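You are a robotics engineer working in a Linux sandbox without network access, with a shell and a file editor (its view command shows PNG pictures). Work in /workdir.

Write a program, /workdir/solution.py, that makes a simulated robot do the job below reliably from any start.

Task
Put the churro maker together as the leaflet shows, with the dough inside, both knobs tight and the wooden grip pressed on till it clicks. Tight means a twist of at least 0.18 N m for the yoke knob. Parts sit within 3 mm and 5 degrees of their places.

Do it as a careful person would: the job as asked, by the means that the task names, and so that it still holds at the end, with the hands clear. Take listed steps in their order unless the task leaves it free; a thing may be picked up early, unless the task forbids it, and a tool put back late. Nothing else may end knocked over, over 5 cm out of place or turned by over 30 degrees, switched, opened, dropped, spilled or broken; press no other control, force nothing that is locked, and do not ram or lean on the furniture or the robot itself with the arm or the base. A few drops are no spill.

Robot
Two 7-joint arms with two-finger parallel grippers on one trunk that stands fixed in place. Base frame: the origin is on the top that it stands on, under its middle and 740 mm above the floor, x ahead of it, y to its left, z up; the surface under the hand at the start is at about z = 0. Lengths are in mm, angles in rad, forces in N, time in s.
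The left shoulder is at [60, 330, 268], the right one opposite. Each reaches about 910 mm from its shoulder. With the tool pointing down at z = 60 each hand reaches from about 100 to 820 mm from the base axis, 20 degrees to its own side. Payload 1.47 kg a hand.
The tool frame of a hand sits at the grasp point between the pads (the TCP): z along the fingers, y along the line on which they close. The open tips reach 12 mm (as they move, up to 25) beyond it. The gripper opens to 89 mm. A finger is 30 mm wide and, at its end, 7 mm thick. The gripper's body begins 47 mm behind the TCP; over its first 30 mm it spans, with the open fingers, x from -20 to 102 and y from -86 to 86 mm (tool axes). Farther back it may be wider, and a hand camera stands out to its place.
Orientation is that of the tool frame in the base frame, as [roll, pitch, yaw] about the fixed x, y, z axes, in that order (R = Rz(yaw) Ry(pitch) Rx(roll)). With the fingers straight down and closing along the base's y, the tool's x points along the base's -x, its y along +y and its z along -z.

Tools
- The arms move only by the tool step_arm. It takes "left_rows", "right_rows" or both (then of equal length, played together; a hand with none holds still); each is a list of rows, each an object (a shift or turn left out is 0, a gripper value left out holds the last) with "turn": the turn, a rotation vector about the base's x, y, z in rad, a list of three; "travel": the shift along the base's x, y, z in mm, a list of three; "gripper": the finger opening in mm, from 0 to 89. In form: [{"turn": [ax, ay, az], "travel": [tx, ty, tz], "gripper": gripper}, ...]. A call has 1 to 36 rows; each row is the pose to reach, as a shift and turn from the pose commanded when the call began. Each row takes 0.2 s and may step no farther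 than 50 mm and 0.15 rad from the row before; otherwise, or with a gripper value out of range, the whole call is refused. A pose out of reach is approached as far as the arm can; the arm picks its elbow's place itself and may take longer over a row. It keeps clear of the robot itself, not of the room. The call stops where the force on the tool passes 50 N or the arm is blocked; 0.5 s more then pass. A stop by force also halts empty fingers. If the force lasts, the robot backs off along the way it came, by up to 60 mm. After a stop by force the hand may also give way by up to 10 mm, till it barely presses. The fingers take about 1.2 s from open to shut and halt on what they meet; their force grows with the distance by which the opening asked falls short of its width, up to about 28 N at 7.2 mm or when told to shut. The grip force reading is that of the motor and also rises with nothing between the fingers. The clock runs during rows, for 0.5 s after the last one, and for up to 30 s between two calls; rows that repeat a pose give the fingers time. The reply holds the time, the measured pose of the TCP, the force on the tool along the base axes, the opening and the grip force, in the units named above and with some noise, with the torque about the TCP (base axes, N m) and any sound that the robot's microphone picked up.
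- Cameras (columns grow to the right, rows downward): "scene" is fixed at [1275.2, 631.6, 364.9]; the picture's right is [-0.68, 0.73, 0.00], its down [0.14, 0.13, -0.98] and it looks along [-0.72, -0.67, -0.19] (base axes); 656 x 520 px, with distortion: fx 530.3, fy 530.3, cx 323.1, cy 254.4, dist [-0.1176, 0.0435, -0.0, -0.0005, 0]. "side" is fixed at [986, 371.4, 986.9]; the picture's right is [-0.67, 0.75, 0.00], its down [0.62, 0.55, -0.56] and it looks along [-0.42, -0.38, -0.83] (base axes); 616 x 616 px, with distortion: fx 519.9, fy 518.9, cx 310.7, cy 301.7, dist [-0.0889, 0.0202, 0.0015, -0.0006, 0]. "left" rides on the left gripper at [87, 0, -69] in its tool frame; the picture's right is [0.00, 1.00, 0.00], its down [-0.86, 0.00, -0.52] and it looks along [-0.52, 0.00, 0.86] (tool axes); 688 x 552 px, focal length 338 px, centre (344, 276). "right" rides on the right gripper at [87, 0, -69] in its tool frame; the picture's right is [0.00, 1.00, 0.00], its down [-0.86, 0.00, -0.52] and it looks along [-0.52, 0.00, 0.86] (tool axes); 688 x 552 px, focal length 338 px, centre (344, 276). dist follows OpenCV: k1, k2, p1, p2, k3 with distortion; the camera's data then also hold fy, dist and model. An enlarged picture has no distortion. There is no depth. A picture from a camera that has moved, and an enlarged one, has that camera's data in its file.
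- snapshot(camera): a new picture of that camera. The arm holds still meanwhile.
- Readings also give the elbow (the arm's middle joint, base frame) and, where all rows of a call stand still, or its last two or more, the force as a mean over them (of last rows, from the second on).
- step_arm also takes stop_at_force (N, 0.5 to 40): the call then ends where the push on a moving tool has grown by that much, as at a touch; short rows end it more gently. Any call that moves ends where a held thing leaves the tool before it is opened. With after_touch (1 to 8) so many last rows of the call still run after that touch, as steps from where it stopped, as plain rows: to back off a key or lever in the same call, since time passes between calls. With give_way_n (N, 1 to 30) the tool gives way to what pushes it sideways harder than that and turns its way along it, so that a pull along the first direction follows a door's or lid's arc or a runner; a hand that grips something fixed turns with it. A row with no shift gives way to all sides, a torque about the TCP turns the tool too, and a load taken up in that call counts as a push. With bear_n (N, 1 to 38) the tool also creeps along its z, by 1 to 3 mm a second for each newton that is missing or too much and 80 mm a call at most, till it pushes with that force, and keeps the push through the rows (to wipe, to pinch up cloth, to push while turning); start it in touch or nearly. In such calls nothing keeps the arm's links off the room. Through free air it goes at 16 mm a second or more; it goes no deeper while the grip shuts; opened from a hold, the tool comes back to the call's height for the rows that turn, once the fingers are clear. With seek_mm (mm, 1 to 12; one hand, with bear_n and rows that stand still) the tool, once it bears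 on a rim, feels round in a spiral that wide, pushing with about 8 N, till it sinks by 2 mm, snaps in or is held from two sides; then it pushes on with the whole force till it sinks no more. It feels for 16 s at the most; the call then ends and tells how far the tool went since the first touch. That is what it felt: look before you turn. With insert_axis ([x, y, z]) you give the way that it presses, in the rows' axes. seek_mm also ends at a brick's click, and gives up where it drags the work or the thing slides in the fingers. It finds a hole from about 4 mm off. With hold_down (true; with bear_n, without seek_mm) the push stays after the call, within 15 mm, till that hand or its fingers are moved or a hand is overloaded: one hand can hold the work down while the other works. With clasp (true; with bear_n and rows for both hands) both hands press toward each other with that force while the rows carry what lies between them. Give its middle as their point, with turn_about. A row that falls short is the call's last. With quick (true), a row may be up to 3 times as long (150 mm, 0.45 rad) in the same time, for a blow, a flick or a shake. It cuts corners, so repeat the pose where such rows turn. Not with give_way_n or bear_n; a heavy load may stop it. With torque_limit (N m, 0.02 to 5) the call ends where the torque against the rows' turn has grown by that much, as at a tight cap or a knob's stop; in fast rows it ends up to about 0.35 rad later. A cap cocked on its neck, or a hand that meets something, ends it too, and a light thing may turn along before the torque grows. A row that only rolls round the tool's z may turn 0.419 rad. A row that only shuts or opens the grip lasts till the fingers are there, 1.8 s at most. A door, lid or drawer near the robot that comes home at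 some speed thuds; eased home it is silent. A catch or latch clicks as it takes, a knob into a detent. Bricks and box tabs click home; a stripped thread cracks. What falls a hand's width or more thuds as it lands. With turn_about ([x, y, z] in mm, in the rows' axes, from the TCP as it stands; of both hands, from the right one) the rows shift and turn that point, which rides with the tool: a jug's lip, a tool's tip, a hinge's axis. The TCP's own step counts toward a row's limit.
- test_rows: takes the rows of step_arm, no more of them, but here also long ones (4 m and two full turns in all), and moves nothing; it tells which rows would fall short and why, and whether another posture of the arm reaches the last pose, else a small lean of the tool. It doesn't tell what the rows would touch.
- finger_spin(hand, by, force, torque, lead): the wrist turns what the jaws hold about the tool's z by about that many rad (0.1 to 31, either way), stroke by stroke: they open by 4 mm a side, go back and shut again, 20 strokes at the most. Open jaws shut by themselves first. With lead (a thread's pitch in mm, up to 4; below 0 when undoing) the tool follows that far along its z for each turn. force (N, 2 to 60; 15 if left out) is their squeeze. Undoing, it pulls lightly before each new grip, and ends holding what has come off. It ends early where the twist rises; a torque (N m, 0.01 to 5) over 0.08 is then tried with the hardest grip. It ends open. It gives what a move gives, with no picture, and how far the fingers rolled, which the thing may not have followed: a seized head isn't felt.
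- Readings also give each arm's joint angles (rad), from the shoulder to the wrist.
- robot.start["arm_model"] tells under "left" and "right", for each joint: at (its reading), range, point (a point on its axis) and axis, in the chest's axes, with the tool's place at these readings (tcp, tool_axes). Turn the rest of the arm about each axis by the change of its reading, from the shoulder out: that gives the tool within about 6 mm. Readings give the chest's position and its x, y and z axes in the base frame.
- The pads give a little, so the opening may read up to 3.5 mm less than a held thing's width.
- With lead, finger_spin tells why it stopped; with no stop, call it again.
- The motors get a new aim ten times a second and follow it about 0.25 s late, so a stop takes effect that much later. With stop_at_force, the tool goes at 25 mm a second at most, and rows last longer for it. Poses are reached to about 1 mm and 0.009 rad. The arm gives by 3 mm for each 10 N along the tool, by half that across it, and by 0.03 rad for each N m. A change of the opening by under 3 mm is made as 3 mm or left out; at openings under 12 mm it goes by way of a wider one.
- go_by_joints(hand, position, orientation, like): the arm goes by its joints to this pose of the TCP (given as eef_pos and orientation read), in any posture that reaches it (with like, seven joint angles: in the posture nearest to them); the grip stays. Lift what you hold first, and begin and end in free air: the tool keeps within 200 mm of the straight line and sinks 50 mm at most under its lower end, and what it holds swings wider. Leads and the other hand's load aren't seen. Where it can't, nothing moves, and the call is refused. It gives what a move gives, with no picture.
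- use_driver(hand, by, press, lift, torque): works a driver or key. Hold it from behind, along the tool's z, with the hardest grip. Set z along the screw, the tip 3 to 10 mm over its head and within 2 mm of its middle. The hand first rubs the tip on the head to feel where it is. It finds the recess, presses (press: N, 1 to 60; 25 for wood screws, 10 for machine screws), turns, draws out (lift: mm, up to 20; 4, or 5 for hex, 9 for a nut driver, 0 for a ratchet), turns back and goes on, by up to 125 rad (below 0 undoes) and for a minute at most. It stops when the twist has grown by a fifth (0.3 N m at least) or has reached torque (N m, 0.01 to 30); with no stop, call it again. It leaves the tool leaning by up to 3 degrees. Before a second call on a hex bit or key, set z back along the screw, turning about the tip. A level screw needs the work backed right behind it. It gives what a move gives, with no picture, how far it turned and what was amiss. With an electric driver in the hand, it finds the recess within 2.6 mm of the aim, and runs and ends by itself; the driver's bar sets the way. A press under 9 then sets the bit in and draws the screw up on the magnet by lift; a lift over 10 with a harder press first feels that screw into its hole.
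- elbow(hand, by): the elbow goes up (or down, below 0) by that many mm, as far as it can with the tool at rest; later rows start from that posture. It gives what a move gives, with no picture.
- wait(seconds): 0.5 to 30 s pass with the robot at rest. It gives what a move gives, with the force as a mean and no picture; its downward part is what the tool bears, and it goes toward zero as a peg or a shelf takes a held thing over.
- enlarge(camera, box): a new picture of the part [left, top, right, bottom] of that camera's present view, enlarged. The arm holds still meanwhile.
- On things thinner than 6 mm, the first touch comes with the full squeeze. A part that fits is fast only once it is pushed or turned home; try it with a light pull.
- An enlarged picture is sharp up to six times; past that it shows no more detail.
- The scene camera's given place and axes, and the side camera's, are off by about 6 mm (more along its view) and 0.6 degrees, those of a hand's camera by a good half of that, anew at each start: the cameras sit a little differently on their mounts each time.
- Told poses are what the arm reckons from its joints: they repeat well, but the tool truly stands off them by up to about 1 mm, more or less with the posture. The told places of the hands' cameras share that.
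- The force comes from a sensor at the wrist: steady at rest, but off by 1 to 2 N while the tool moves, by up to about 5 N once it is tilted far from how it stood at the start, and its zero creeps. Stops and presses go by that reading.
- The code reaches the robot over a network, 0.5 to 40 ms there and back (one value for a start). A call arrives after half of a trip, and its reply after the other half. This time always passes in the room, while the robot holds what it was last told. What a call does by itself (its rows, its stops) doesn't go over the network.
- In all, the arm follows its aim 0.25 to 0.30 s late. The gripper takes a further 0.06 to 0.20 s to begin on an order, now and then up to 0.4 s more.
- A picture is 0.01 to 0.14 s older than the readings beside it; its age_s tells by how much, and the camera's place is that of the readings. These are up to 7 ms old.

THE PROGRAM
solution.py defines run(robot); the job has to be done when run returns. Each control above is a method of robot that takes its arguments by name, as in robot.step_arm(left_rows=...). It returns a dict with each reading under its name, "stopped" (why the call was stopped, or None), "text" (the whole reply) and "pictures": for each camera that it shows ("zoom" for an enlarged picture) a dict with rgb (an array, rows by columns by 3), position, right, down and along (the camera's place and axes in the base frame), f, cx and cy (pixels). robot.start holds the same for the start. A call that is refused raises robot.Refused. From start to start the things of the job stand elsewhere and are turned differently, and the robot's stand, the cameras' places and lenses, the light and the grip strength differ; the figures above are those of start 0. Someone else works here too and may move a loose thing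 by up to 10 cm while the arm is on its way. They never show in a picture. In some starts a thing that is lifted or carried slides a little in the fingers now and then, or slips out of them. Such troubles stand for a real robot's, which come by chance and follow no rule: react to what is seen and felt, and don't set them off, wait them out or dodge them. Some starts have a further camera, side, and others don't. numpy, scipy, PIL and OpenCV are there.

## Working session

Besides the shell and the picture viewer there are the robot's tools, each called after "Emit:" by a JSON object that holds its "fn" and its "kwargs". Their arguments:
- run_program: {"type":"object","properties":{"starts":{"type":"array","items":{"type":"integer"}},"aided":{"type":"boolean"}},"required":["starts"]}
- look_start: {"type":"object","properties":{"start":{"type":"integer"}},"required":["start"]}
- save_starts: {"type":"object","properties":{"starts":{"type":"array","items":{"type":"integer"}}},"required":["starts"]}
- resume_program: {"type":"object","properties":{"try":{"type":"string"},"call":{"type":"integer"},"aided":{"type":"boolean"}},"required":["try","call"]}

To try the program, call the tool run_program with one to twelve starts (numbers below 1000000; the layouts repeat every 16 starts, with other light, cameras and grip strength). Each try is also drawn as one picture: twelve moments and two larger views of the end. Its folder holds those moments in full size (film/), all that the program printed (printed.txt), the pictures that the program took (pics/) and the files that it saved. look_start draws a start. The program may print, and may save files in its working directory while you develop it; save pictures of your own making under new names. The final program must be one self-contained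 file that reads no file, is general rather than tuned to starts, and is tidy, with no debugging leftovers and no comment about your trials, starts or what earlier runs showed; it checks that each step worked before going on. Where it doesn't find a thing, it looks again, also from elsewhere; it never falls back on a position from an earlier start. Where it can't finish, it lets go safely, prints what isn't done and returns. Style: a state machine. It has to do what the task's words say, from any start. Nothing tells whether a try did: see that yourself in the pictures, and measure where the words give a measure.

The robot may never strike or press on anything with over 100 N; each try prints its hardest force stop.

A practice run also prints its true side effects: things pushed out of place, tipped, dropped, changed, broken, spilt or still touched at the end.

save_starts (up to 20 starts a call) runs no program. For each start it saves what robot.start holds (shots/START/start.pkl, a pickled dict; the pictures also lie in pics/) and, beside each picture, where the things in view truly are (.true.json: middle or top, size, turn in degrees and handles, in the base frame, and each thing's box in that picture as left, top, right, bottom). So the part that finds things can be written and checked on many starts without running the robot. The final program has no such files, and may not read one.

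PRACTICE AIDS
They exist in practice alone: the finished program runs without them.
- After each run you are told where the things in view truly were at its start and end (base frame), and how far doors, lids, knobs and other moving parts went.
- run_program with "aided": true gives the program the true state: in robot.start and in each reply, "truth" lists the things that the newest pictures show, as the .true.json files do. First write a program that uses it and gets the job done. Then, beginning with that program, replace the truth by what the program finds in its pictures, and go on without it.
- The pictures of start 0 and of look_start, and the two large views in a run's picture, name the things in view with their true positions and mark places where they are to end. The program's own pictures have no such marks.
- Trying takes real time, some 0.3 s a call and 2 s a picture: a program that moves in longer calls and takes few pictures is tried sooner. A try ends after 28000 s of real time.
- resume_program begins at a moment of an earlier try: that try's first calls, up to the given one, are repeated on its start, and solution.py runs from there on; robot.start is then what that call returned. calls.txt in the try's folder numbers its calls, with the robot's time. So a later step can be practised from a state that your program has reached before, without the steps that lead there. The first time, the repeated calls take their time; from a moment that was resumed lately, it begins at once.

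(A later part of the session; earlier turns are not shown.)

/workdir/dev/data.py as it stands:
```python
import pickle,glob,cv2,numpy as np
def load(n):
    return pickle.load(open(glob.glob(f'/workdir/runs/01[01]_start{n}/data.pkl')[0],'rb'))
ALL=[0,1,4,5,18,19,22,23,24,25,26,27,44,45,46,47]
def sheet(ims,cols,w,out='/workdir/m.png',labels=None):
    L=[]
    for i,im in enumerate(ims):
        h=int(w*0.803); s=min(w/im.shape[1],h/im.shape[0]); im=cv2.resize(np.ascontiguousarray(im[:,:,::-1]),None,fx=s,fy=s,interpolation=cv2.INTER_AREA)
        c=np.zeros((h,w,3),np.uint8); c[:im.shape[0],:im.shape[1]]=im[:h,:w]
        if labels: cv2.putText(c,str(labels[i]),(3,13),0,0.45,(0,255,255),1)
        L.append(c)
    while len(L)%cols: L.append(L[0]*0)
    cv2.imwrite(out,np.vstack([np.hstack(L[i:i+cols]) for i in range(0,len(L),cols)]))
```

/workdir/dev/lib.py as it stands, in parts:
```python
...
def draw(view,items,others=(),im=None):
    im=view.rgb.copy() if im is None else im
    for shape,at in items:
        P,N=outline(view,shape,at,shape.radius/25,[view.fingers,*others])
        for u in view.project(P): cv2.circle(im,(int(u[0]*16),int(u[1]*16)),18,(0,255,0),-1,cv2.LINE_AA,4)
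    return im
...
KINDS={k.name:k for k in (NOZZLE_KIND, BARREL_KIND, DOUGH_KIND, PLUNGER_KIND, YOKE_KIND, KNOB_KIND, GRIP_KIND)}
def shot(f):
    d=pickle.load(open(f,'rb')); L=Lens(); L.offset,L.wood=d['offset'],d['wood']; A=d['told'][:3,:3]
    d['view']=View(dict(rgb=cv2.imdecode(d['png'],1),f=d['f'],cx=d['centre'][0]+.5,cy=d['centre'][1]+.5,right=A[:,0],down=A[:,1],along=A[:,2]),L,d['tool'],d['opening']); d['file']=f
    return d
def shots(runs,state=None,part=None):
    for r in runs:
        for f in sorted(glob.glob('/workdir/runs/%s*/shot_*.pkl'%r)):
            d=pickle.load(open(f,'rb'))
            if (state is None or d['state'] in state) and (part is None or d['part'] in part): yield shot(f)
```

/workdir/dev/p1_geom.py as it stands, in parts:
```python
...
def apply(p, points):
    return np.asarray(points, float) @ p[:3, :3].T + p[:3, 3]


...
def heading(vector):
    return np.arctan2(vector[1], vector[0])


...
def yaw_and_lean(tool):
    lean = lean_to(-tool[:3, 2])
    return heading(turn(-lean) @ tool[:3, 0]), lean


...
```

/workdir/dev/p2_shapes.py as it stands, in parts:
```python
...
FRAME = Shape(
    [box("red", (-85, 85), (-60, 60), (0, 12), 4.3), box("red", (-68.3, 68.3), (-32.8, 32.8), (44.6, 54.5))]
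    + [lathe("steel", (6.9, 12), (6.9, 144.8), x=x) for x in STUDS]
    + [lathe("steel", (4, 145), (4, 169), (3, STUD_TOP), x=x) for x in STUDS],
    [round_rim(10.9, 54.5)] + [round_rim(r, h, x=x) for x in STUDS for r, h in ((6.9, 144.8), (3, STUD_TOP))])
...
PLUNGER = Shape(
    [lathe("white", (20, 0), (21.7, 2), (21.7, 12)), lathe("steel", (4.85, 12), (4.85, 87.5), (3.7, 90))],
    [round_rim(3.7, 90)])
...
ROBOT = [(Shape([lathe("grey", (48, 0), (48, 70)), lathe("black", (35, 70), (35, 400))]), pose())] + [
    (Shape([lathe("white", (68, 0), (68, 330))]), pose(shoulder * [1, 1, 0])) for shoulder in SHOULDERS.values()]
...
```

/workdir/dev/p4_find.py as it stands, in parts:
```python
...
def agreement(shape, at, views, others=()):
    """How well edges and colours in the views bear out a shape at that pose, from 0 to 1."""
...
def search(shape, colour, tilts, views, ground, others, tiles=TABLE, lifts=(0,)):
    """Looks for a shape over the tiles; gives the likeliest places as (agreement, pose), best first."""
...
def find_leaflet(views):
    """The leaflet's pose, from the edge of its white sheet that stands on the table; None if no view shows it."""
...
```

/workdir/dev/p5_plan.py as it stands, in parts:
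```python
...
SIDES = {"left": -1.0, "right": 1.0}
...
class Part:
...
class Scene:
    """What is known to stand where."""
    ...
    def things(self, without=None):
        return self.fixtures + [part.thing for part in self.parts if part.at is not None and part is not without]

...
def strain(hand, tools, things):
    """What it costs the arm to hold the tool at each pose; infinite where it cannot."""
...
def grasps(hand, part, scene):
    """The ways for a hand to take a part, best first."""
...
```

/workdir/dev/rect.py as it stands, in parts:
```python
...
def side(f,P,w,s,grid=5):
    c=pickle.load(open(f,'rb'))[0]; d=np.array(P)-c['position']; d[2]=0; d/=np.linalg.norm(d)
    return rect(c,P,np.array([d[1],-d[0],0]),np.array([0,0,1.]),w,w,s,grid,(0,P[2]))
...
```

```bash
cd /workdir/dev; cat p3_vision.py
```

```text
# ---------------------------------------------------------------- seeing edges

CAMERA_PLACE = np.array([87.0, 0.0, -68.6])
CAMERA_AXES = np.array([[0, 1, 0], [-0.8554, 0, -0.518], [-0.518, 0, 0.8554]]).T
WIDE_SIZE, WIDE_FOCAL = np.array([688, 552]), 338.0


class Lens:
    """What has been learnt of a hand's camera: how it sits off its told place, and its colour cast."""

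    def __init__(self):
        self.offset = np.eye(4)
        self.wood = None


class View:
    """A hand camera's picture, with the place of the camera and of the fingers in it."""

    def __init__(self, picture, lens, tool, opening):
        self.rgb, self.lens, self.tool, self.opening = picture["rgb"], lens, tool, opening
        self.focal, self.centre = picture["f"], np.array([picture["cx"], picture["cy"]]) - 0.5
        axes = np.column_stack([picture["right"], picture["down"], picture["along"]])
        self.told = pose(apply(tool, CAMERA_PLACE), Rotation.from_matrix(axes).as_matrix())
        self.size = np.array(self.rgb.shape[1::-1])
        self.last_row = int(min(self.size[1], self.centre[1] + 0.73 * self.focal))  # the gripper's body is below it
        self.fingers = Shape(gripper_shape(round(opening)).blocks[:12]), tool
        self.is_wide = self.focal < 1.15 * WIDE_FOCAL
        smooth = cv2.GaussianBlur(self.rgb.astype(np.float32), (0, 0), 0.8 if self.focal < 700 else 1.3)
        self.log = np.log(smooth + 12)
        self.shade = self.log @ EDGE_CHANNELS.T
        self.matches = {}

    @property
    def camera(self):
        return self.told @ self.lens.offset

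    def project(self, points, camera=None):
        camera = self.camera if camera is None else camera
        local = (points - camera[:3, 3]) @ camera[:3, :3]
        return self.centre + self.focal * local[..., :2] / np.maximum(local[..., 2:], 5.0)

    def scale(self, points):
        """Pixels per mm at these points."""
        return self.focal / np.maximum((points - self.told[:3, 3]) @ self.told[:3, 2], 5.0)

    def on_level(self, pixels, height):
        """Where the sight lines through the pixels meet a level plane."""
        flat = (np.asarray(pixels, float) - self.centre) / self.focal
        rays = np.concatenate([flat, np.ones_like(flat[..., :1])], -1) @ self.camera[:3, :3].T
        eye = self.camera[:3, 3]
        return eye + rays * (height - eye[2]) / np.minimum(rays[..., 2:], -0.05)

    def shows(self, pixels, margin=3):
        return np.all((pixels >= margin) & (pixels <= [self.size[0] - margin, self.last_row - margin]), axis=-1)

    def learn_wood(self):
        """Takes the board's wood in this picture as the measure for all colours."""
        light, red, yellow = np.moveaxis(self.log @ TINT_CHANNELS.T, -1, 0)
        wooden = (light > np.median(light) - 0.3) & (0.08 < red) & (red < 0.36) & (0.22 < yellow) & (yellow < 0.52)
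        self.lens.wood = np.median(self.log[wooden] if wooden.any() else self.log.reshape(-1, 3), axis=0)

    def match(self, colour):
        """How much each pixel looks like the colour, from 0 to 1."""
        if colour not in self.matches:
            low, high = np.array(COLOURS[colour], np.float32).T
            tint = (self.log - self.lens.wood) @ TINT_CHANNELS.T
            off = (tint - np.clip(tint, low, high)) / TINT_SPREAD
            self.matches[colour] = 1 / (1 + np.einsum("ijk,ijk->ij", off, off) ** 2)
        return self.matches[colour]

    @cached_property
    def edge_maps(self):
        """For each of eight directions of the normal, how clear an edge runs through or beside each pixel."""
        dx, dy = (cv2.Sobel(self.shade, cv2.CV_32F, *order, scale=0.25) for order in ((1, 0), (0, 1)))
        xx, xy, yy = (np.einsum("ijk,ijk->ij", a, b) for a, b in ((dx, dx), (dx, dy), (dy, dy)))
        maps = []
        for angle in np.arange(8) * np.pi / 4:
            power = np.maximum(float(np.cos(angle)) * (xx - yy) + float(2 * np.sin(angle)) * xy - 0.6 * (xx + yy), 0)
            maps.append(cv2.GaussianBlur(cv2.dilate(power / (power + 0.4 * CLEAR_EDGE ** 2), None), (3, 3), 0))
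        return np.array(maps)


# A colour is a range of brightness, of red over green and of green over blue, as logarithms against the wood.
TINT_CHANNELS = np.array([[1 / 3, 1 / 3, 1 / 3], [1, -1, 0], [0, 1, -1]], np.float32)
TINT_SPREAD = np.array([0.12, 0.04, 0.05], np.float32)
COLOURS = {
    "wood": ((-0.7, 0.3), (-0.05, 0.06), (-0.06, 0.1)),
    "red": ((-1.5, 0.2), (0.24, 1.0), (-0.35, 0.06)),
    "brown": ((-1.5, -0.15), (0.15, 0.42), (-0.19, 0.13)),
    "brass": ((-1.7, 0.4), (-0.03, 0.42), (0.28, 1.2)),
    "white": ((-0.2, 0.8), (-0.19, -0.11), (-0.33, -0.23)),
    "cream": ((-0.6, 0.7), (-0.15, 0.05), (-0.16, 0.12)),
    "black": ((-2.5, -0.3), (-0.19, 0.02), (-0.35, -0.1)),
}
# Brightness counts less than hue, since shadows have edges too.
EDGE_CHANNELS = np.array([[1 / 3, 1 / 3, 1 / 3], [2.5, -2.5, 0], [1.0, 1.0, -2.0]], np.float32)
CLEAR_EDGE = 0.09


def sample(image, pixels):
    grid = pixels.reshape(len(pixels), -1, 2).astype(np.float32)
    values = cv2.remap(image, grid[..., 0], grid[..., 1], cv2.INTER_LINEAR, borderMode=cv2.BORDER_REPLICATE)
    return values.reshape(pixels.shape[:-1] + image.shape[2:])


def hull_of(pixels):
    return cv2.convexHull(pixels.astype(np.float32), returnPoints=False)[:, 0]


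def silhouette(view, block, at):
    """The polygon that a block takes up in a view; None if it lies behind the camera."""
    points, lens_from_base = apply(at, block.corners), inverse(view.camera)
    if apply(lens_from_base, points)[:, 2].min() < 15:
        points = apply(at, block.skin)
        points = points[apply(lens_from_base, points)[:, 2] > 15]
    pixels = view.project(points)
    return pixels[hull_of(pixels)] if len(pixels) > 2 else None


def inside(polygon, pixels, margin=0.0):
    """Which pixels lie within a convex polygon, by at least the margin."""
    sides = np.roll(polygon, -1, 0) - polygon
    normals = unit(sides[:, ::-1] * [1, -1])
    normals *= np.sign(np.sum(normals * (polygon - polygon.mean(0))))
    return (pixels @ normals.T - np.sum(normals * polygon, 1)).max(1) < -margin


def covered(view, points, pixels, shape, at, skip=None):
    """Which of the points the shape hides from the camera."""
    local, eye = apply(inverse(at), points), apply(inverse(at), view.camera[:3, 3])
    sight = unit(eye - local)
    hidden = np.zeros(len(points), bool)
    if not (np.linalg.norm(np.cross(shape.middle - eye, sight), axis=1) < shape.radius + 3).any():
        return hidden
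    nearer = local + 0.5 * sight
    for block in shape.blocks:
        if block is not skip:
            gap = block.distance(local)
            behind = (block.distance(nearer) < gap) | (gap < -0.2)
            polygon = silhouette(view, block, at) if behind.any() else None
            if polygon is not None:
                hidden |= behind & inside(polygon, pixels, -1.5)
    if shape.mouth is not None and eye[2] > shape.height:
        hidden &= ~(inside(view.project(apply(at, shape.mouth)), pixels, 2) & (shape.distance(local) < 0))
    return hidden


def in_sight(view, points, others):
    """Which of the points lie in the picture with none of the other shapes before them."""
    pixels = view.project(points)
    seen = view.shows(pixels) & ((points - view.told[:3, 3]) @ view.told[:3, 2] > 20)
    for other, other_at in others:
        if seen.any():
            seen[seen] = ~covered(view, points[seen], pixels[seen], other, other_at)
    return seen


def outline(view, shape, at, spacing, others=()):
    """Points on the edges that the view should show of a shape, and the edges' normals in the picture."""
    eye = apply(inverse(at), view.camera[:3, 3])
    loops = [(block, block.corners[hull_of(view.project(apply(at, block.corners)))], None) for block in shape.blocks]
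    for rim in shape.rims:
        if unit(eye - rim.loop.mean(0))[2] * rim.facing > 0.15:
            owner = min(shape.blocks, key=lambda block: block.distance(rim.loop[0]))
            loops.append((owner, rim.loop, rim.mouth))
    found_points, found_normals = [], []
    for owner, loop, mouth in loops:
        ends = apply(at, np.vstack([loop, loop[:1]]))
        sides = np.diff(ends, axis=0)
        run = np.concatenate([[0], np.cumsum(np.linalg.norm(sides, axis=1))])
        count = max(12, int(run[-1] / spacing))
        marks = (np.arange(count) + 0.5) * run[-1] / count
        side = np.searchsorted(run, marks) - 1
        tangents = unit(sides[side])
        points = ends[side] + tangents * (marks - run[side])[:, None]
        pixels = view.project(points)
        along = view.project(points + 0.1 * tangents) - pixels
        seen = np.linalg.norm(along, axis=1) > 0.025 * view.scale(points)
        if mouth is not None:
            seen &= inside(view.project(apply(at, mouth)), pixels, 2)
        if len(shape.blocks) > 1:
            seen &= ~covered(view, points, pixels, shape, at, owner)
        found_points.append(points[seen])
        found_normals.append(unit(along[seen])[:, ::-1] * [1, -1])
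    points, normals = np.vstack(found_points), np.vstack(found_normals)
    seen = in_sight(view, points, others)
    return points[seen], normals[seen]


def find_edges(view, pixels, normals, reach):
    """How far along each normal the best edge within reach lies, in pixels, and how clear it is (0 to 1)."""
    step = max(0.5, reach / 14)
    span = max(2, int(round((1.0 if view.focal < 700 else 1.8) / step)))
    count = int(np.ceil(reach / step)) + 1
    marks = np.arange(-count - span, count + span + 1) * step
    lines = pixels[:, None] + marks[:, None] * normals[:, None]
    across = normals[:, None, ::-1] * [1, -1] * max(1.0, step)
    profile = sum(sample(view.shade, lines + k * across) for k in (-1.5, 0, 1.5)) / 3
    jump = np.linalg.norm(profile[:, 2 * span:] - profile[:, :-2 * span], axis=2)
    before, here, after = jump[:, :-2], jump[:, 1:-1], jump[:, 2:]
    marks = marks[span + 1:-span - 1]
    clear = np.where((here >= before) & (here > after), here ** 2 / (here ** 2 + CLEAR_EDGE ** 2), 0)
    best = np.argmax(clear * np.sqrt(here) * np.exp(-1.5 * (marks / reach) ** 2), axis=1)
    rows = np.arange(len(pixels))
    a, b, c = before[rows, best], here[rows, best], after[rows, best]
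    fine = np.clip((a - c) / np.minimum(2 * (a - 2 * b + c), -1e-6), -0.5, 0.5)
    return marks[best] + fine * step, clear[rows, best]


def nudged(at, change, about):
    """The pose shifted by change[:3] and turned by change[3:] about a point."""
    axes = turn(change[3:])
    return pose(about + change[:3] + axes @ (at[:3, 3] - about), axes @ at[:3, :3])


# How far a pose may be off in each shift and turn.
FREE = np.array([30, 30, 30, 0.5, 0.5, 0.5])
LYING = np.array([30, 30, 2, 0.08, 0.08, 0.5])
LEVEL = np.array([30, 30, 1e-3, 1e-5, 1e-5, 0.5])


def fit(shape, at, views, freedom=LEVEL, reaches=(4, 2.5, 1.5, 0.8, 0.5), others=(), lens=None, axes=np.eye(3)):
    """Moves a shape till its edges lie on those in the views; gives its pose and the share of edges found.

    The freedom holds along the given axes. Given the views' lens, it finds the camera's offset too.
    """
    freedom = np.concatenate([freedom, [4, 4, 5, 0.008, 0.008, 0.005] if lens else []])
    basis = np.eye(len(freedom))
    basis[:6, :6] = np.kron(np.eye(2), axes)
    stiffness = basis @ np.diag(freedom ** -2.0) @ basis.T
    spacing = shape.radius / 16
    moved, share = np.zeros(len(freedom)), 0.0
    for reach in reaches:
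        about = apply(at, shape.middle)
        slopes, misses, clears, sharps, widths = [], [], [], [], []
        for view in views:
            points, normals = outline(view, shape, at, spacing, [view.fingers, *others])
            if len(points) < 8:
                continue
            scale = view.scale(points)
            window = max(reach * np.median(scale), 1.6)
            offsets, clear = find_edges(view, view.project(points), normals, window)
            local = apply(inverse(view.camera), points)
            push = np.column_stack([normals, -np.sum(normals * local[:, :2], 1) / local[:, 2]])
            way = push @ view.camera[:3, :3].T
            slope = [way, np.cross(points - about, way)] + ([-push, -np.cross(local, push)] if lens else [])
            slopes.append(np.hstack(slope))
            misses.append(offsets / scale)
            clears.append(clear)
            sharps.append(np.minimum(scale / 3, 1))
            widths.append(window / scale)
        if not slopes:
            return at, 0.0
        slope, miss, clear, sharp, width = map(np.concatenate, (slopes, misses, clears, sharps, widths))
        change = np.zeros(len(freedom))
        for _ in range(5):
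            trust = clear * sharp / (1 + ((miss - slope @ change) / (0.3 * width)) ** 2) ** 2 / (0.6 * width) ** 2
            change = np.linalg.solve(slope.T @ (trust[:, None] * slope) + stiffness,
                                     slope.T @ (trust * miss) - stiffness @ moved)
        moved += change
        at = nudged(at, change[:6], about)
        if lens:
            lens.offset = lens.offset @ pose(change[6:9], turn(change[9:]))
        share = np.average(clear * (np.abs(miss - slope @ change) < 0.6 * width), weights=sharp)
    return at, share
```

```bash
cd /workdir; grep -n "" runs/018_start53/printed.txt | sed -n 1,200p | cut -c1-210 | grep -v "fit_0" | sed -n 12,110p
```

```text
12:    frame [509.6 -54.3  12. ] tilt 0.0 yaw 0 [('nozzle', [694.0, -147.0, 34.0]), ('barrel', [813.0, -20.0, 54.0]), ('dough', [702.0, 64.0, 41.0]), ('plunger', [306.0, -148.0, 57.0]), ('yoke', [309.0, 50.0, 3
13:[  40.9 #16 cpu 81] NEXT_PART  right
14:[  40.9 #16 cpu 81] LOCATE nozzle right
15:    search nozzle [(0.78, [693.0, -148.0, 31.0], 46), (0.61, [693.0, -147.0, 32.0], 45), (0.35, [693.0, -161.0, 33.0], 44)]
16:    at [ 687.7 -132.5   16.4] tilt 46.4 yaw -71  | true err [-0.2  0.4 -0.5] tilt 46
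17:[  78.2 #24 cpu 85] GRASP nozzle right
19:    #29 step_arm p [695.7, -156.1, 42.8] F [-0.2, -0.3, -0.2] T [0.04, -0.03, 0.0] w 74.0 sq 0.2 []
20:    cost 90 hold [23.8 -0.  27.2] tilt 44.9 yaw 0 w 56.0 sq 27.7 F [-0.1 -0.2 -1.7]
21:[  91.2 #31 cpu 86] SET_DOWN nozzle right
26:    #37 step_arm p [480.0, 89.5, 47.9] F [-0.7, -0.7, 0.5] T [0.01, -0.03, -0.05] w 56.0 sq 27.5 []
27:[ 105.8 #39 cpu 87] LOCATE nozzle right
28:    search nozzle [(0.89, [478.0, 91.0, 34.0], 0), (0.59, [473.0, 90.0, 35.0], 16), (0.57, [475.0, 92.0, 35.0], 13)]
29:    at [477.7  90.7  12. ] tilt 0.0 yaw 0  | true err [-1.3  0.7 -0.2] tilt 0
30:[ 114.5 #47 cpu 93] GRASP nozzle right
32:    #52 step_arm p [478.3, 90.7, 59.6] F [-0.3, -0.4, 0.0] T [0.06, -0.05, 0.0] w 74.0 sq 0.0 []
33:    cost 7 hold [-0.1  0.  47.7] tilt 0.0 yaw 0 w 57.2 sq 27.0 F [-0.4 -0.4 -1.7]
34:[ 129.2 #54 cpu 94] CARRY nozzle right
35:[ 133.1 #56 cpu 94] INSERT nozzle right
39:    #60 step_arm p [510.8, -53.8, 93.9] F [-0.9, -0.6, 0.6] T [-0.01, -0.06, -0.01] w 57.2 sq 27.5 ['stopped in row 16 (right hand): the force on the tool changed by as much as was asked; the commanded pose 
40:[ 139.4 #60 cpu 94] RELEASE nozzle right
41:[ 142.7 #62 cpu 94] VERIFY nozzle right
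43:[ 142.7 #63 cpu 94] NEXT_PART nozzle right
44:[ 142.7 #63 cpu 94] LOCATE barrel right
45:    search barrel [(0.88, [814.0, -21.0, 54.0], 0), (0.53, [824.0, -22.0, 56.0], 15), (0.48, [824.0, -17.0, 56.0], 17)]
46:    at [813.7 -20.8  11.7] tilt 0.0 yaw -1  | true err [-0.3  1.2 -1.1] tilt 0
47:[ 150.5 #71 cpu 98] GRASP barrel right
49:    #76 step_arm p [811.0, -21.9, 75.5] F [-0.4, 0.1, 0.2] T [-0.01, -0.03, -0.03] w 65.5 sq 0.0 []
50:    cost 100 hold [-38.7   0.   50.8] tilt 40.0 yaw 0 w 48.8 sq 27.2 F [-0.4  0.2 -2.6]
51:[ 165.4 #78 cpu 98] SET_DOWN barrel right
56:    #84 step_arm p [477.2, 88.4, 75.9] F [-0.8, 0.5, -0.5] T [-0.01, -0.07, -0.04] w 48.8 sq 27.1 []
57:[ 178.7 #86 cpu 99] LOCATE barrel right
58:    search barrel [(0.86, [479.0, 91.0, 54.0], 0), (0.53, [473.0, 82.0, 55.0], 16), (0.52, [470.0, 86.0, 56.0], 15)]
59:    at [479.   90.7  11.7] tilt 0.0 yaw -3  | true err [-1.   0.7 -1.2] tilt 0
60:[ 185.9 #94 cpu 105] GRASP barrel right
62:    #99 step_arm p [478.7, 89.8, 84.2] F [-0.4, -0.1, -0.1] T [0.01, -0.05, 0.0] w 65.5 sq 0.0 []
63:    cost 8 hold [ 0.1  0.  72.6] tilt 0.3 yaw 0 w 48.8 sq 27.5 F [-0.5 -0.1 -2.5]
64:[ 200.2 #101 cpu 106] CARRY barrel right
65:[ 203.6 #103 cpu 106] INSERT barrel right
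69:    #107 step_arm p [511.2, -53.6, 144.2] F [-0.5, -0.2, -2.0] T [0.02, -0.04, 0.0] w 48.4 sq 26.2 ['stopped in row 15 (right hand): the force on the tool changed by as much as was asked; the commanded pose 
70:[ 209.6 #107 cpu 106] RELEASE barrel right
71:[ 213.1 #109 cpu 106] VERIFY barrel right
73:[ 213.1 #110 cpu 106] NEXT_PART barrel right
74:[ 213.1 #110 cpu 106] LOCATE dough right
75:    search dough [(0.67, [701.0, 64.0, 41.0], 0), (0.42, [700.0, 69.0, 44.0], 15), (0.33, [700.0, 57.0, 45.0], 20)]
76:    at [701.   63.6  12. ] tilt 0.0 yaw -1  | true err [-1.   0.6 -0. ] tilt 0
77:[ 241.9 #126 cpu 110] GRASP dough left
79:    #131 step_arm p [701.1, 62.7, 74.1] F [-0.1, 0.4, 0.0] T [-0.05, -0.01, 0.0] w 54.7 sq 0.1 []
80:    cost 9 hold [-0.3  0.  62.6] tilt 0.1 yaw 0 w 34.4 sq 4.1 F [-0.1  0.5 -0.7]
81:[ 255.2 #134 cpu 110] CARRY dough left
82:[ 259.5 #136 cpu 110] INSERT dough left
86:    #140 step_arm p [507.7, -53.5, 183.8] F [0.4, 0.5, -0.7] T [-0.07, -0.04, 0.0] w 34.4 sq 3.7 []
87:[ 266.9 #140 cpu 110] RELEASE dough left
88:[ 270.1 #142 cpu 110] VERIFY dough left
90:[ 270.1 #143 cpu 110] NEXT_PART dough left
91:[ 270.1 #143 cpu 110] LOCATE plunger left
92:    search plunger [(0.86, [306.0, -147.0, 57.0], 0), (0.47, [300.0, -156.0, 60.0], 16), (0.46, [312.0, -136.0, 56.0], 19)]
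93:    at [ 305.5 -147.5   12. ] tilt 0.0 yaw -4  | true err [-0.5  0.5  0. ] tilt 0
94:[ 278.3 #151 cpu 115] GRASP plunger left
96:    #156 step_arm p [305.8, -147.9, 91.9] F [-0.2, 0.3, 0.1] T [-0.04, -0.02, 0.0] w 35.6 sq 0.2 []
97:    cost 12 hold [-0.2  0.  80. ] tilt 0.0 yaw 0 w 10.1 sq 27.8 F [ 0.   0.4 -0.8]
98:[ 292.8 #158 cpu 116] CARRY plunger left
99:    #160 step_arm p [325.3, -142.9, 216.0] F [0.2, 0.4, 0.1] T [-0.06, 0.02, 0.0] w 0.0 sq 22.9 ['stopped in row 5 (left hand): the held thing left the tool; the commanded pose is now the measured one']
100:CARRY: stopped in row 5 (left hand): the held thing left the tool; the commanded pose is now the measured one
101:[ 294.4 #160 cpu 116] RECOVER plunger left
102:[ 298.7 #163 cpu 116] LOCATE plunger left
103:    search plunger [(0.46, [319.0, -252.0, 14.0], 104), (0.29, [331.0, -247.0, 15.0], 104), (0.21, [323.0, -234.0, 49.0], 19)]
104:    search plunger [(0.3, [318.0, -253.0, 14.0], 102), (0.2, [314.0, -234.0, 48.0], 18), (0.17, [321.0, -252.0, 15.0], 101)]
105:    search plunger [(0.36, [319.0, -252.0, 14.0], 103), (0.24, [312.0, -200.0, 49.0], 19), (0.23, [327.0, -251.0, 14.0], 103)]
106:    search plunger [(0.42, [320.0, -250.0, 14.0], 104), (0.28, [320.0, -252.0, 14.0], 102), (0.25, [329.0, -247.0, 14.0], 102)]
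107:    search plunger [(0.58, [319.0, -253.0, 15.0], 102), (0.38, [330.0, -223.0, 49.0], 21), (0.32, [327.0, -228.0, 49.0], 19)]
108:    search plunger [(0.56, [318.0, -252.0, 14.0], 103), (0.36, [333.0, -248.0, 15.0], 103), (0.33, [666.0, -439.0, 14.0], 102)]
109:    search plunger [(0.23, [553.0, 363.0, 14.0], 102), (0.22, [549.0, 382.0, 14.0], 102), (0.19, [596.0, 375.0, 14.0], 102)]
110:LOCATE: the plunger is not to be seen
111:[ 374.4 #204 cpu 145] RECOVER plunger right
112:[ 384.4 #207 cpu 145] LOCATE plunger right
113:    search plunger [(0.4, [318.0, -252.0, 14.0], 102), (0.28, [328.0, -251.0, 14.0], 102), (0.23, [332.0, -245.0, 14.0], 103)]
114:    search plunger [(0.6, [319.0, -253.0, 15.0], 103), (0.38, [320.0, -211.0, 49.0], 21), (0.34, [327.0, -229.0, 49.0], 19)]
115:    search plunger [(0.3, [318.0, -252.0, 14.0], 101), (0.19, [313.0, -233.0, 48.0], 18), (0.18, [333.0, -246.0, 14.0], 102)]
116:    search plunger [(0.35, [319.0, -253.0, 14.0], 103), (0.31, [313.0, -234.0, 49.0], 18), (0.23, [307.0, -212.0, 49.0], 20)]
117:    search plunger [(0.39, [319.0, -251.0, 14.0], 103), (0.22, [329.0, -247.0, 14.0], 103), (0.2, [326.0, -231.0, 49.0], 18)]
118:    search plunger [(0.59, [319.0, -253.0, 15.0], 102), (0.36, [320.0, -211.0, 49.0], 21), (0.33, [327.0, -228.0, 49.0], 19)]
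119:    search plunger [(0.56, [319.0, -253.0, 14.0], 103), (0.39, [332.0, -248.0, 14.0], 103), (0.34, [636.0, -423.0, 14.0], 104)]
120:    search plunger [(0.23, [549.0, 382.0, 14.0], 102), (0.22, [630.0, 384.0, 14.0], 102), (0.21, [549.0, 360.0, 14.0], 102)]
121:LOCATE: the plunger is not to be seen
122:[ 468.1 #251 cpu 176] RECOVER plunger right
123:[ 477.2 #254 cpu 176] LOCATE plunger right
124:    search plunger [(0.38, [318.0, -252.0, 14.0], 102), (0.28, [328.0, -251.0, 14.0], 101), (0.22, [316.0, -221.0, 45.0], 0)]
125:    search plunger [(0.6, [318.0, -253.0, 15.0], 102), (0.39, [320.0, -211.0, 49.0], 21), (0.35, [327.0, -229.0, 49.0], 19)]
126:    search plunger [(0.32, [318.0, -251.0, 15.0], 102), (0.21, [314.0, -234.0, 48.0], 18), (0.19, [332.0, -246.0, 14.0], 102)]
127:    search plunger [(0.35, [319.0, -253.0, 14.0], 104), (0.3, [313.0, -234.0, 49.0], 18), (0.24, [312.0, -201.0, 49.0], 19)]
128:    search plunger [(0.43, [320.0, -251.0, 15.0], 104), (0.24, [320.0, -253.0, 14.0], 102), (0.23, [331.0, -245.0, 14.0], 101)]
129:    search plunger [(0.57, [318.0, -253.0, 15.0], 102), (0.34, [327.0, -228.0, 49.0], 19), (0.34, [327.0, -224.0, 49.0], 19)]
130:    search plunger [(0.55, [318.0, -253.0, 15.0], 102), (0.36, [333.0, -248.0, 14.0], 103), (0.31, [318.0, -234.0, 49.0], 20)]
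131:    search plunger [(0.23, [618.0, 403.0, 49.0], 19), (0.23, [549.0, 382.0, 14.0], 102), (0.22, [630.0, 382.0, 14.0], 102)]
132:LOCATE: the plunger is not to be seen
133:[ 559.9 #298 cpu 208] RECOVER plunger right
134:[ 570.0 #301 cpu 208] LOCATE plunger right
135:    search plunger [(0.4, [319.0, -251.0, 14.0], 102), (0.24, [335.0, -251.0, 14.0], 103), (0.23, [324.0, -251.0, 14.0], 103)]
136:    search plunger [(0.58, [319.0, -253.0, 14.0], 102), (0.35, [327.0, -229.0, 49.0], 19), (0.33, [326.0, -222.0, 49.0], 19)]
```

View /workdir/runs/018_start52/film.png

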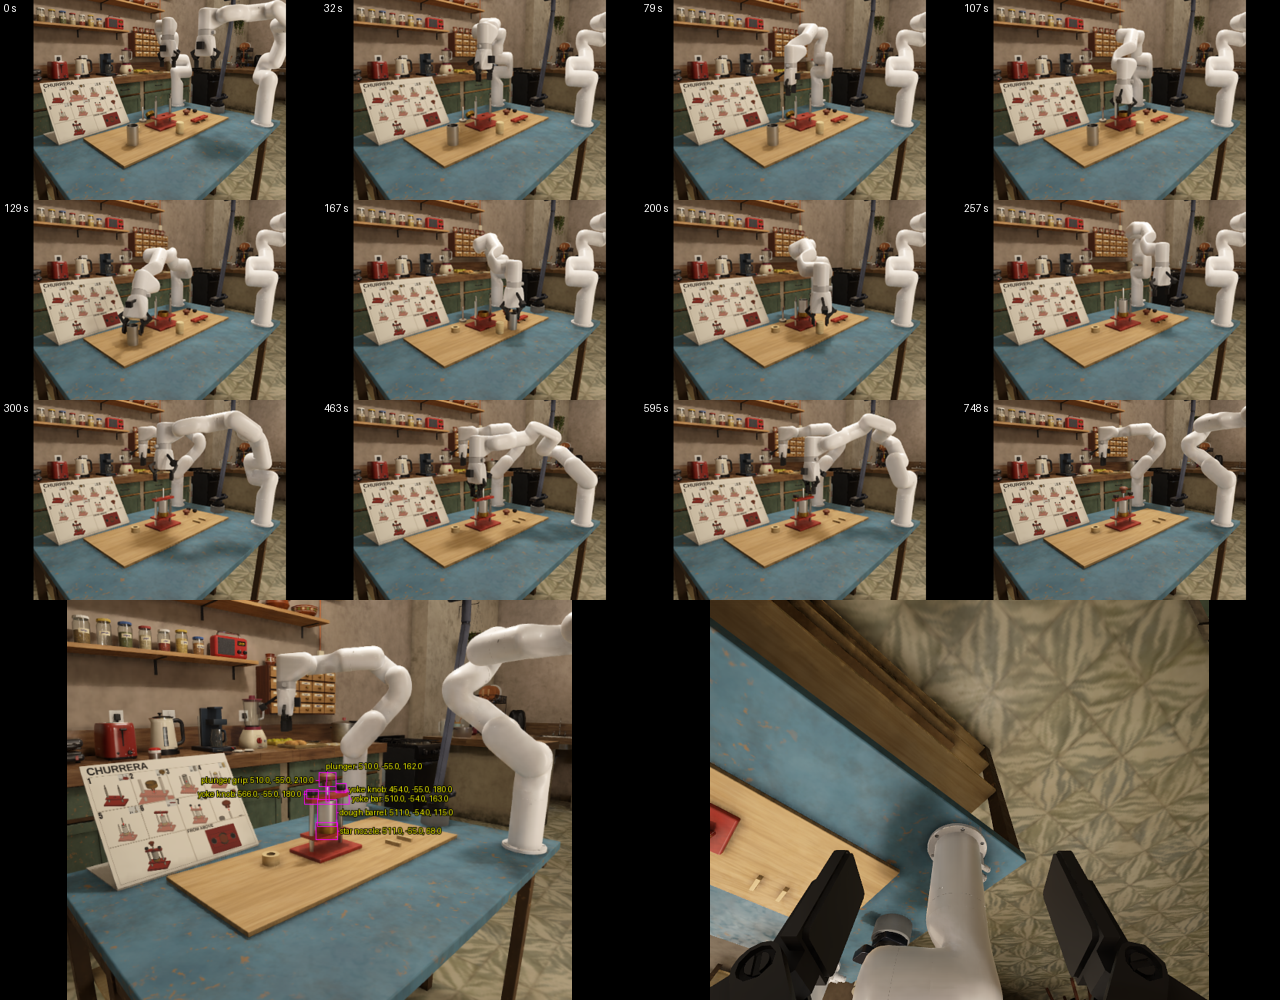

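```bash
cd /workdir/dev; cat lib.py fits.py ed.py; ls ../runs/018_start53 | tr '\n' ' ' | cut -c1-2500
```

```text
import os,glob
for f in sorted(glob.glob('/workdir/dev/p[1-9]_*.py')):
    exec(compile(open(f).read(),f,'exec'))
from data import load,ALL,sheet
def draw(view,items,others=(),im=None):
    im=view.rgb.copy() if im is None else im
    for shape,at in items:
        P,N=outline(view,shape,at,shape.radius/25,[view.fingers,*others])
        for u in view.project(P): cv2.circle(im,(int(u[0]*16),int(u[1]*16)),18,(0,255,0),-1,cv2.LINE_AA,4)
    return im
def views_of(d,lenses):
    return [(s['tag'],s['hand'],View(s['pic'],lenses[s['hand']],s['tool'],s['width'] or 89),s) for s in d['shots']]
def calibrated(n):
    d=load(n); L={'left':Lens(),'right':Lens()}; V=views_of(d,L); Fs={}
    F=np.array([t['centre'] for t in d['truth'] if 'frame' in t['name']][0])
    for h in L:
        vs=[v for t,hh,v,s in V if hh==h and t.startswith('cal')]; vs[1].learn_wood(); Fs[h],q=calibrate(vs,pose([F[0],F[1],12]))
    return d,V,Fs
import pickle
KINDS={k.name:k for k in (NOZZLE_KIND, BARREL_KIND, DOUGH_KIND, PLUNGER_KIND, YOKE_KIND, KNOB_KIND, GRIP_KIND)}
def shot(f):
    d=pickle.load(open(f,'rb')); L=Lens(); L.offset,L.wood=d['offset'],d['wood']; A=d['told'][:3,:3]
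    d['view']=View(dict(rgb=cv2.imdecode(d['png'],1),f=d['f'],cx=d['centre'][0]+.5,cy=d['centre'][1]+.5,right=A[:,0],down=A[:,1],along=A[:,2]),L,d['tool'],d['opening']); d['file']=f
    return d
def shots(runs,state=None,part=None):
    for r in runs:
        for f in sorted(glob.glob('/workdir/runs/%s*/shot_*.pkl'%r)):
            d=pickle.load(open(f,'rb'))
            if (state is None or d['state'] in state) and (part is None or d['part'] in part): yield shot(f)
import sys,glob,cv2
from data import sheet
d=glob.glob('/workdir/runs/'+sys.argv[1]+'*')[0]
F=sorted(glob.glob(d+'/fit_*.jpg'))
if len(sys.argv)>2:
    want=[]
    for a in sys.argv[2:]:
        want+=list(range(int(a.split('-')[0]),int(a.split('-')[-1])+1))
    F=[f for f in F if int(f.split('fit_')[1][:3]) in want]
cols=1 if len(F)==1 else 2 if len(F)<=4 else 3 if len(F)<=9 else 5
sheet([cv2.imread(f)[:,:,::-1] for f in F],cols,{1:688,2:688,3:560,5:380}[cols],labels=[f.split('fit_')[1][:-4] for f in F])
def sub(f,*pairs):
    p='/workdir/dev/'+f; s=open(p).read()
    for a,b in zip(pairs[::2],pairs[1::2]):
        assert s.count(a)==1,(f,s.count(a),a)
        s=s.replace(a,b)
    open(p,'w').write(s)
def cut(f,a,b,new):
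    p='/workdir/dev/'+f; s=open(p).read(); assert s.count(a)==1,(f,a,s.count(a)); i=s.index(a); j=s.index(b,i+1) if b else len(s)
    open(p,'w').write(s[:i]+new+s[j:])
calls.txt film film.png fit_001_nozzle.jpg fit_002_nozzle.jpg fit_003_nozzle.jpg fit_004_nozzle.jpg fit_005_nozzle.jpg fit_006_nozzle.jpg fit_007_nozzle.jpg fit_008_nozzle.jpg fit_009_frame.jpg fit_010_nozzle.jpg fit_011_barrel.jpg fit_012_barrel.jpg fit_013_barrel.jpg fit_014_barrel.jpg fit_015_barrel.jpg fit_016_barrel.jpg fit_017_barrel.jpg fit_018_barrel.jpg fit_019_nozzle.jpg fit_020_barrel.jpg fit_021_dough.jpg fit_022_dough.jpg fit_023_dough.jpg fit_024_barrel.jpg fit_025_dough.jpg fit_026_plunger.jpg pics printed.txt shot_0006.pkl shot_0008.pkl shot_0010.pkl shot_0012.pkl shot_0014.pkl shot_0016.pkl shot_0019.pkl shot_0020.pkl shot_0023.pkl shot_0024.pkl shot_0027.pkl shot_0032.pkl shot_0035.pkl shot_0042.pkl shot_0043.pkl shot_0046.pkl shot_0047.pkl shot_0050.pkl shot_0057.pkl shot_0063.pkl shot_0066.pkl shot_0067.pkl shot_0070.pkl shot_0071.pkl shot_0074.pkl shot_0079.pkl shot_0082.pkl shot_0089.pkl shot_0090.pkl shot_0093.pkl shot_0094.pkl shot_0097.pkl shot_0104.pkl shot_0110.pkl shot_0114.pkl shot_0116.pkl shot_0118.pkl shot_0121.pkl shot_0122.pkl shot_0125.pkl shot_0126.pkl shot_0129.pkl shot_0137.pkl shot_0143.pkl shot_0146.pkl shot_0147.pkl shot_0150.pkl shot_0151.pkl shot_0154.pkl shot_0166.pkl shot_0169.pkl shot_0175.pkl shot_0176.pkl shot_0179.pkl shot_0180.pkl shot_0183.pkl shot_0186.pkl shot_0188.pkl shot_0190.pkl shot_0192.pkl shot_0194.pkl shot_0196.pkl shot_0198.pkl shot_0200.pkl shot_0202.pkl shot_0204.pkl shot_0210.pkl shot_0213.pkl shot_0215.pkl shot_0217.pkl shot_0219.pkl shot_0222.pkl shot_0223.pkl shot_0226.pkl shot_0227.pkl shot_0230.pkl shot_0233.pkl shot_0235.pkl shot_0237.pkl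 shot_0239.pkl shot_0241.pkl shot_0243.pkl shot_0245.pkl shot_0247.pkl shot_0249.pkl shot_0251.pkl shot_0257.pkl shot_0260.pkl shot_0262.pkl shot_0264.pkl shot_0266.pkl shot_0269.pkl shot_0270.pkl shot_0273.pkl shot_0274.pkl shot_0277.pkl shot_0280.pkl shot_0282.pkl shot_0284.pkl shot_0286.pkl shot_0288.pkl shot_0290.pkl shot_0292.pkl shot_0294.pkl shot_0296.pkl shot_0298.pkl shot_0304.pkl shot_0307.pkl shot_0309.pkl shot_0311.pkl shot_0313.pkl shot_0316.pkl shot_0317.pkl shot_0320.pkl shot_0321.pkl shot_0324.pkl shot_0327.pkl shot_0329.pkl shot_0331.pkl shot_0333.pkl shot_0335.pkl shot_0337.pkl shot_0339.pkl shot_0341.pkl shot_0343.pkl shot_0345.pkl shot_0351.pkl shot_0354.pkl shot_0356.pkl shot_0358.pkl shot_0360.pkl shot_0363.pkl shot_0364.pkl shot_0367.pkl shot_0368.pkl shot_0371.pkl shot_0374.pkl shot_0376.pkl shot_0378.pkl shot_0380.pkl shot_0382
```

```bash
cd /workdir/dev; export OMP_NUM_THREADS=1; cat > x.py <<'E'
from lib import *
S=[shot('/workdir/runs/018_start53/shot_%04d.pkl'%n) for n in (166,169,175,176,179,180)]
V=[s['view'] for s in S]
print([t for t in S[-1]['truth'] if t['name']=='plunger'])
sc=Scene([]); sc.board=S[0]['board']; sc.frame=S[0]['frame']
r=search(PLUNGER,'white',(102,),V[2:],sc.ground,[],np.array([[318,-252,14.]]))
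print([(round(s,2),apply(a,PLUNGER.middle).round(1),a[:3,2].round(2)) for s,a in r])
at=r[0][1]
for v in V: print(agreement(PLUNGER,at,[v]))
sheet([draw(v,[(PLUNGER,at)]) for v in V],3,560)
E
python3 x.py
```

```text
[{'name': 'plunger', 'centre': [323.0, -252.0, 14.0], 'size': [43.0, 43.0, 90.0], 'yaw': -141.0, 'tilt': 102, 'foot_top_z': [-23.0, 51.0]}]
[(np.float64(0.33), array([ 318.8, -253. ,   13.4]), array([ 0.06, -0.98, -0.21])), (np.float64(0.18), array([ 332.2, -247. ,   13.6]), array([ 0.42, -0.88, -0.2 ])), (np.float64(0.17), array([ 320.4, -251.7,   14.6]), array([ 0.45, -0.87, -0.2 ]))]
0.35354695288388305
0.4214827898467965
0.40227640750955906
0.33027551994172266
0.41012966485850744
0.3703029850863386
```

View /workdir/m.png

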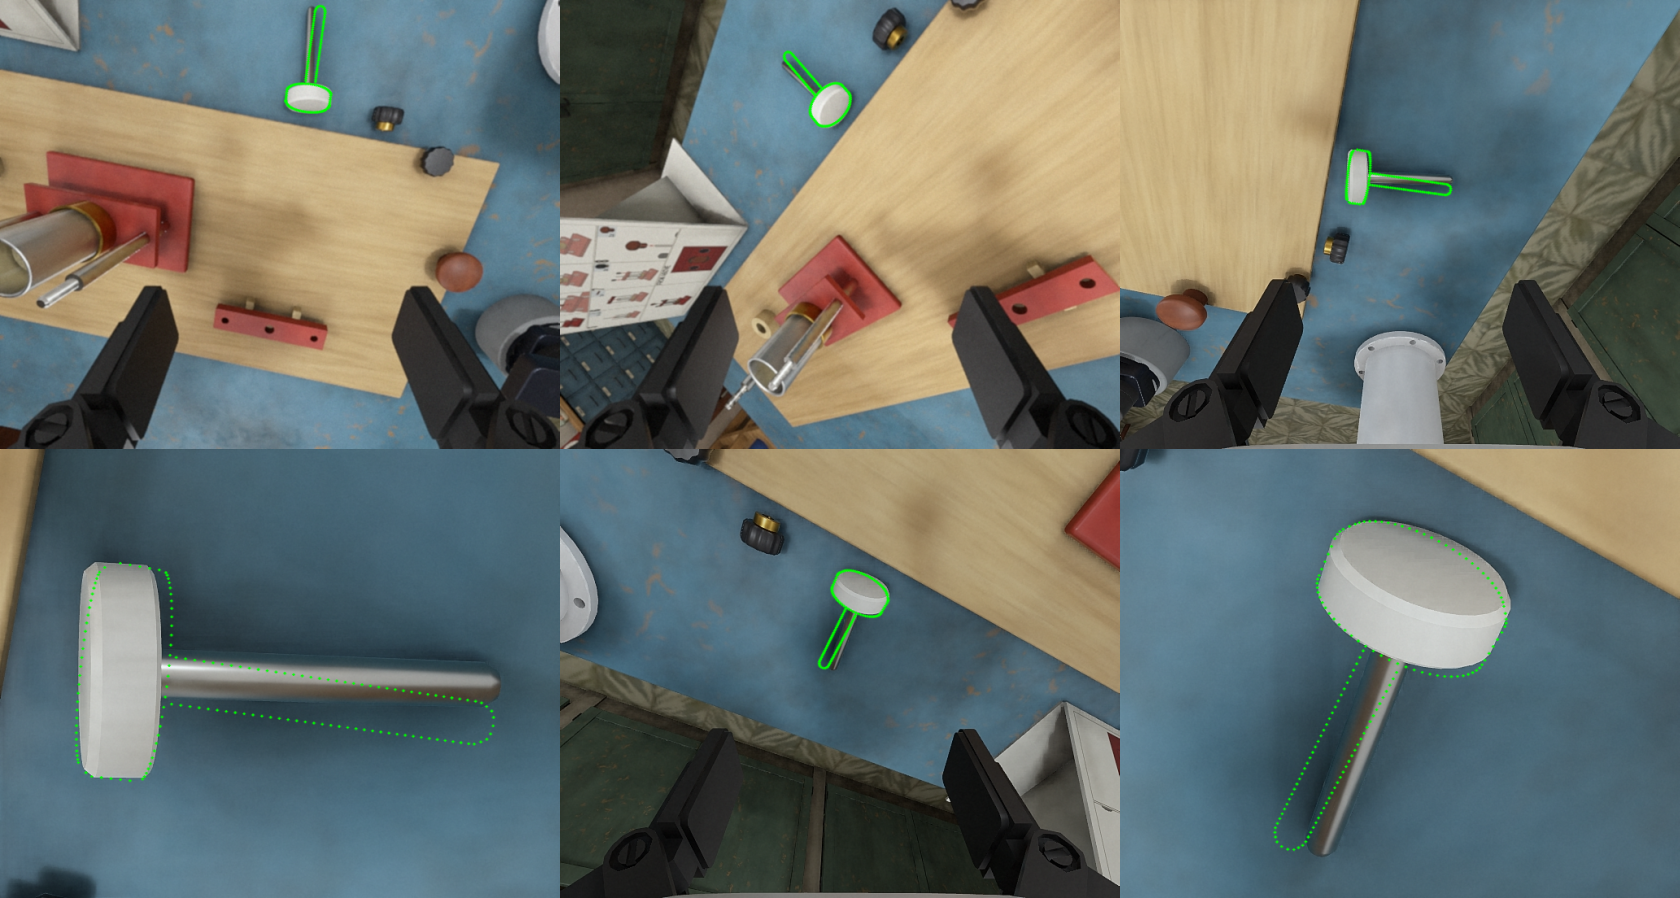

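```bash
cd /workdir; sed -n '148,182p' runs/018_start49/calls.txt | cut -c1-400; cd dev; export OMP_NUM_THREADS=1; cat > x.py <<'E'
from lib import *
S=list(shots(['018_start49'],None,['plunger']))
for s in S: print(s['file'][-8:],s['state'],s['hand'],s['tool'][:3,3].round(), np.degrees(yaw_and_lean(s['tool'])[0]).round(), yaw_and_lean(s['tool'])[1].round(2))
s=S[-1]
parts=[Part(KINDS[n],at=a,done=d) for n,a,d in s['parts']]
sc=Scene(parts); sc.board=s['board']; sc.frame=s['frame']; sc.fixtures=[*ROBOT,(FRAME,sc.frame)]
for h in SIDES:
    for g in islice(grasps(h,parts[3],sc),8):
        print(h,round(g.cost),g.tool[:3,3].round(),g.tool[:3,2].round(2),g.hold.rest,round(g.run_up), strain(h,np.array([g.tool,g.before]),sc.things()).round())
E
python3 x.py
```

```text
148 274.7 s step_arm
149 274.7 s snapshot
150 274.8 s enlarge
151 277.9 s test_rows
152 277.9 s test_rows
153 277.9 s test_rows
154 277.9 s test_rows
155 277.9 s test_rows
156 277.9 s test_rows
157 278.0 s test_rows
158 280.3 s step_arm
159 281.3 s wait
160 282.6 s step_arm
161 283.6 s step_arm
162 284.6 s wait
163 285.7 s step_arm
164 286.7 s step_arm
165 287.7 s wait
166 289.1 s step_arm
167 290.0 s step_arm
168 291.0 s wait
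169 292.3 s step_arm
170 293.3 s step_arm
171 294.3 s wait
172 295.6 s step_arm
173 296.5 s step_arm
174 297.6 s wait
175 298.5 s step_arm
176 299.4 s step_arm
177 300.4 s wait
178 301.4 s step_arm
179 302.3 s step_arm
180 308.1 s step_arm
181 309.0 s step_arm
0138.pkl locate left [510. -55. 270.] 74.0 [ 0.  0. -0.]
0140.pkl locate left [510. -55. 270.] -41.0 [-0. -0.  0.]
0142.pkl locate left [510. -54. 270.] -155.0 [ 0. -0.  0.]
0145.pkl locate left [ 292. -156.  182.] -85.0 [-0.45 -0.22  0.  ]
0146.pkl locate left [ 292. -156.  182.] -85.0 [-0.45 -0.22  0.  ]
0149.pkl locate left [ 324. -221.  200.] -64.0 [-0.  0.  0.]
0150.pkl locate left [ 324. -221.  200.] -64.0 [-0.  0.  0.]
left 42 [ 323. -232.   83.] [ 0.01  0.32 -0.95] None 50 [42. inf]
left 43 [ 323. -232.   83.] [ 0.01  0.32 -0.95] None 50 [41. inf]
left 44 [ 323. -232.   83.] [ 0.01  0.32 -0.95] None 50 [42. inf]
left 44 [ 323. -232.   83.] [ 0.01  0.32 -0.95] None 50 [41. inf]
left 46 [ 323. -232.   83.] [ 0.01  0.32 -0.95] None 50 [43. inf]
left 46 [ 323. -232.   83.] [ 0.01  0.32 -0.95] None 50 [42. inf]
left 47 [ 323. -232.   83.] [ 0.01  0.32 -0.95] None 50 [43. inf]
left 47 [ 323. -232.   83.] [ 0.01  0.32 -0.95] None 50 [42. inf]
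right 94 [ 323. -225.   67.] [ 0.    0.08 -1.  ] -0.0 68 [17. 15.]
right 94 [ 324. -225.   67.] [-0.04  0.08 -1.  ] -0.0 68 [16. 13.]
right 95 [ 324. -225.   67.] [-0.08  0.09 -0.99] -0.0 68 [15. 12.]
right 95 [ 324. -224.   67.] [-0.07 -0.09 -0.99] -0.0 66 [14. 11.]
right 95 [ 324. -224.   67.] [-0.14 -0.07 -0.99] -0.0 66 [13. 10.]
right 95 [ 323. -223.   67.] [ 0.    0.08 -1.  ] -0.0 68 [17. 15.]
right 95 [ 323. -224.   67.] [-0.  -0.1 -1. ] -0.0 66 [15. 13.]
right 95 [ 324. -223.   67.] [-0.04  0.08 -1.  ] -0.0 68 [16. 13.]
```

```bash
cd /workdir
cd dev; cat build.sh; grep -n "^\[" ../runs/018_start52/printed.txt | tail -22; export OMP_NUM_THREADS=1; cat > x.py <<'E'
from lib import *
for r in ('018_start49','018_start52','018_start53','018_start58'):
    S=list(islice(shots([r],['survey']),3)); V=[s['view'] for s in S]
    S2=list(islice(shots([r],['locate']),1))[0]
    for v in V: v.lens=S2['view'].lens
    L=find_leaflet(V); print(r,L[:3,3].round(),np.degrees(heading(L[:,0])).round(), S2['frame'][:3,3].round())
E
python3 x.py
```

```text
#!/bin/bash
cd /workdir/dev; cat p[1-9]_*.py > ../solution.py; [ "$1" = clean ] || cat dbg.py "$@" >> ../solution.py; python -m py_compile ../solution.py && wc -l ../solution.py
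123:[ 334.5 #186 cpu 111] INSERT knob left
128:[ 339.5 #190 cpu 112] TIGHTEN knob left
132:[ 499.1 #193 cpu 112] RELEASE knob left
133:[ 501.8 #195 cpu 112] VERIFY knob left
135:[ 501.8 #196 cpu 112] NEXT_PART knob left
136:[ 501.8 #196 cpu 112] LOCATE knob left
139:[ 510.0 #204 cpu 115] GRASP knob left
143:[ 522.4 #211 cpu 116] CARRY knob left
144:[ 526.8 #213 cpu 116] INSERT knob left
149:[ 531.6 #217 cpu 116] TIGHTEN knob left
153:[ 692.4 #220 cpu 116] RELEASE knob left
154:[ 695.1 #222 cpu 116] VERIFY knob left
156:[ 695.1 #223 cpu 116] NEXT_PART knob left
157:[ 695.1 #223 cpu 116] LOCATE grip left
160:[ 703.0 #231 cpu 120] GRASP grip left
164:[ 716.3 #238 cpu 121] CARRY grip left
165:[ 720.5 #240 cpu 121] INSERT grip left
170:[ 725.7 #244 cpu 121] PRESS grip left
184:[ 739.5 #257 cpu 121] RELEASE grip left
185:[ 742.8 #259 cpu 121] VERIFY grip left
187:[ 742.8 #260 cpu 122] NEXT_PART grip left
188:[ 742.8 #260 cpu 122] FINISH  left
018_start49 [ 821. -220.   -0.] 179.0 [510. -55.  12.]
018_start52 [ 808. -229.    0.] -175.0 [511. -55.  12.]
018_start53 [ 775. -228.    0.] 179.0 [510. -54.  12.]
018_start58 [ 789. -245.    0.] -179.0 [510. -55.  12.]
```

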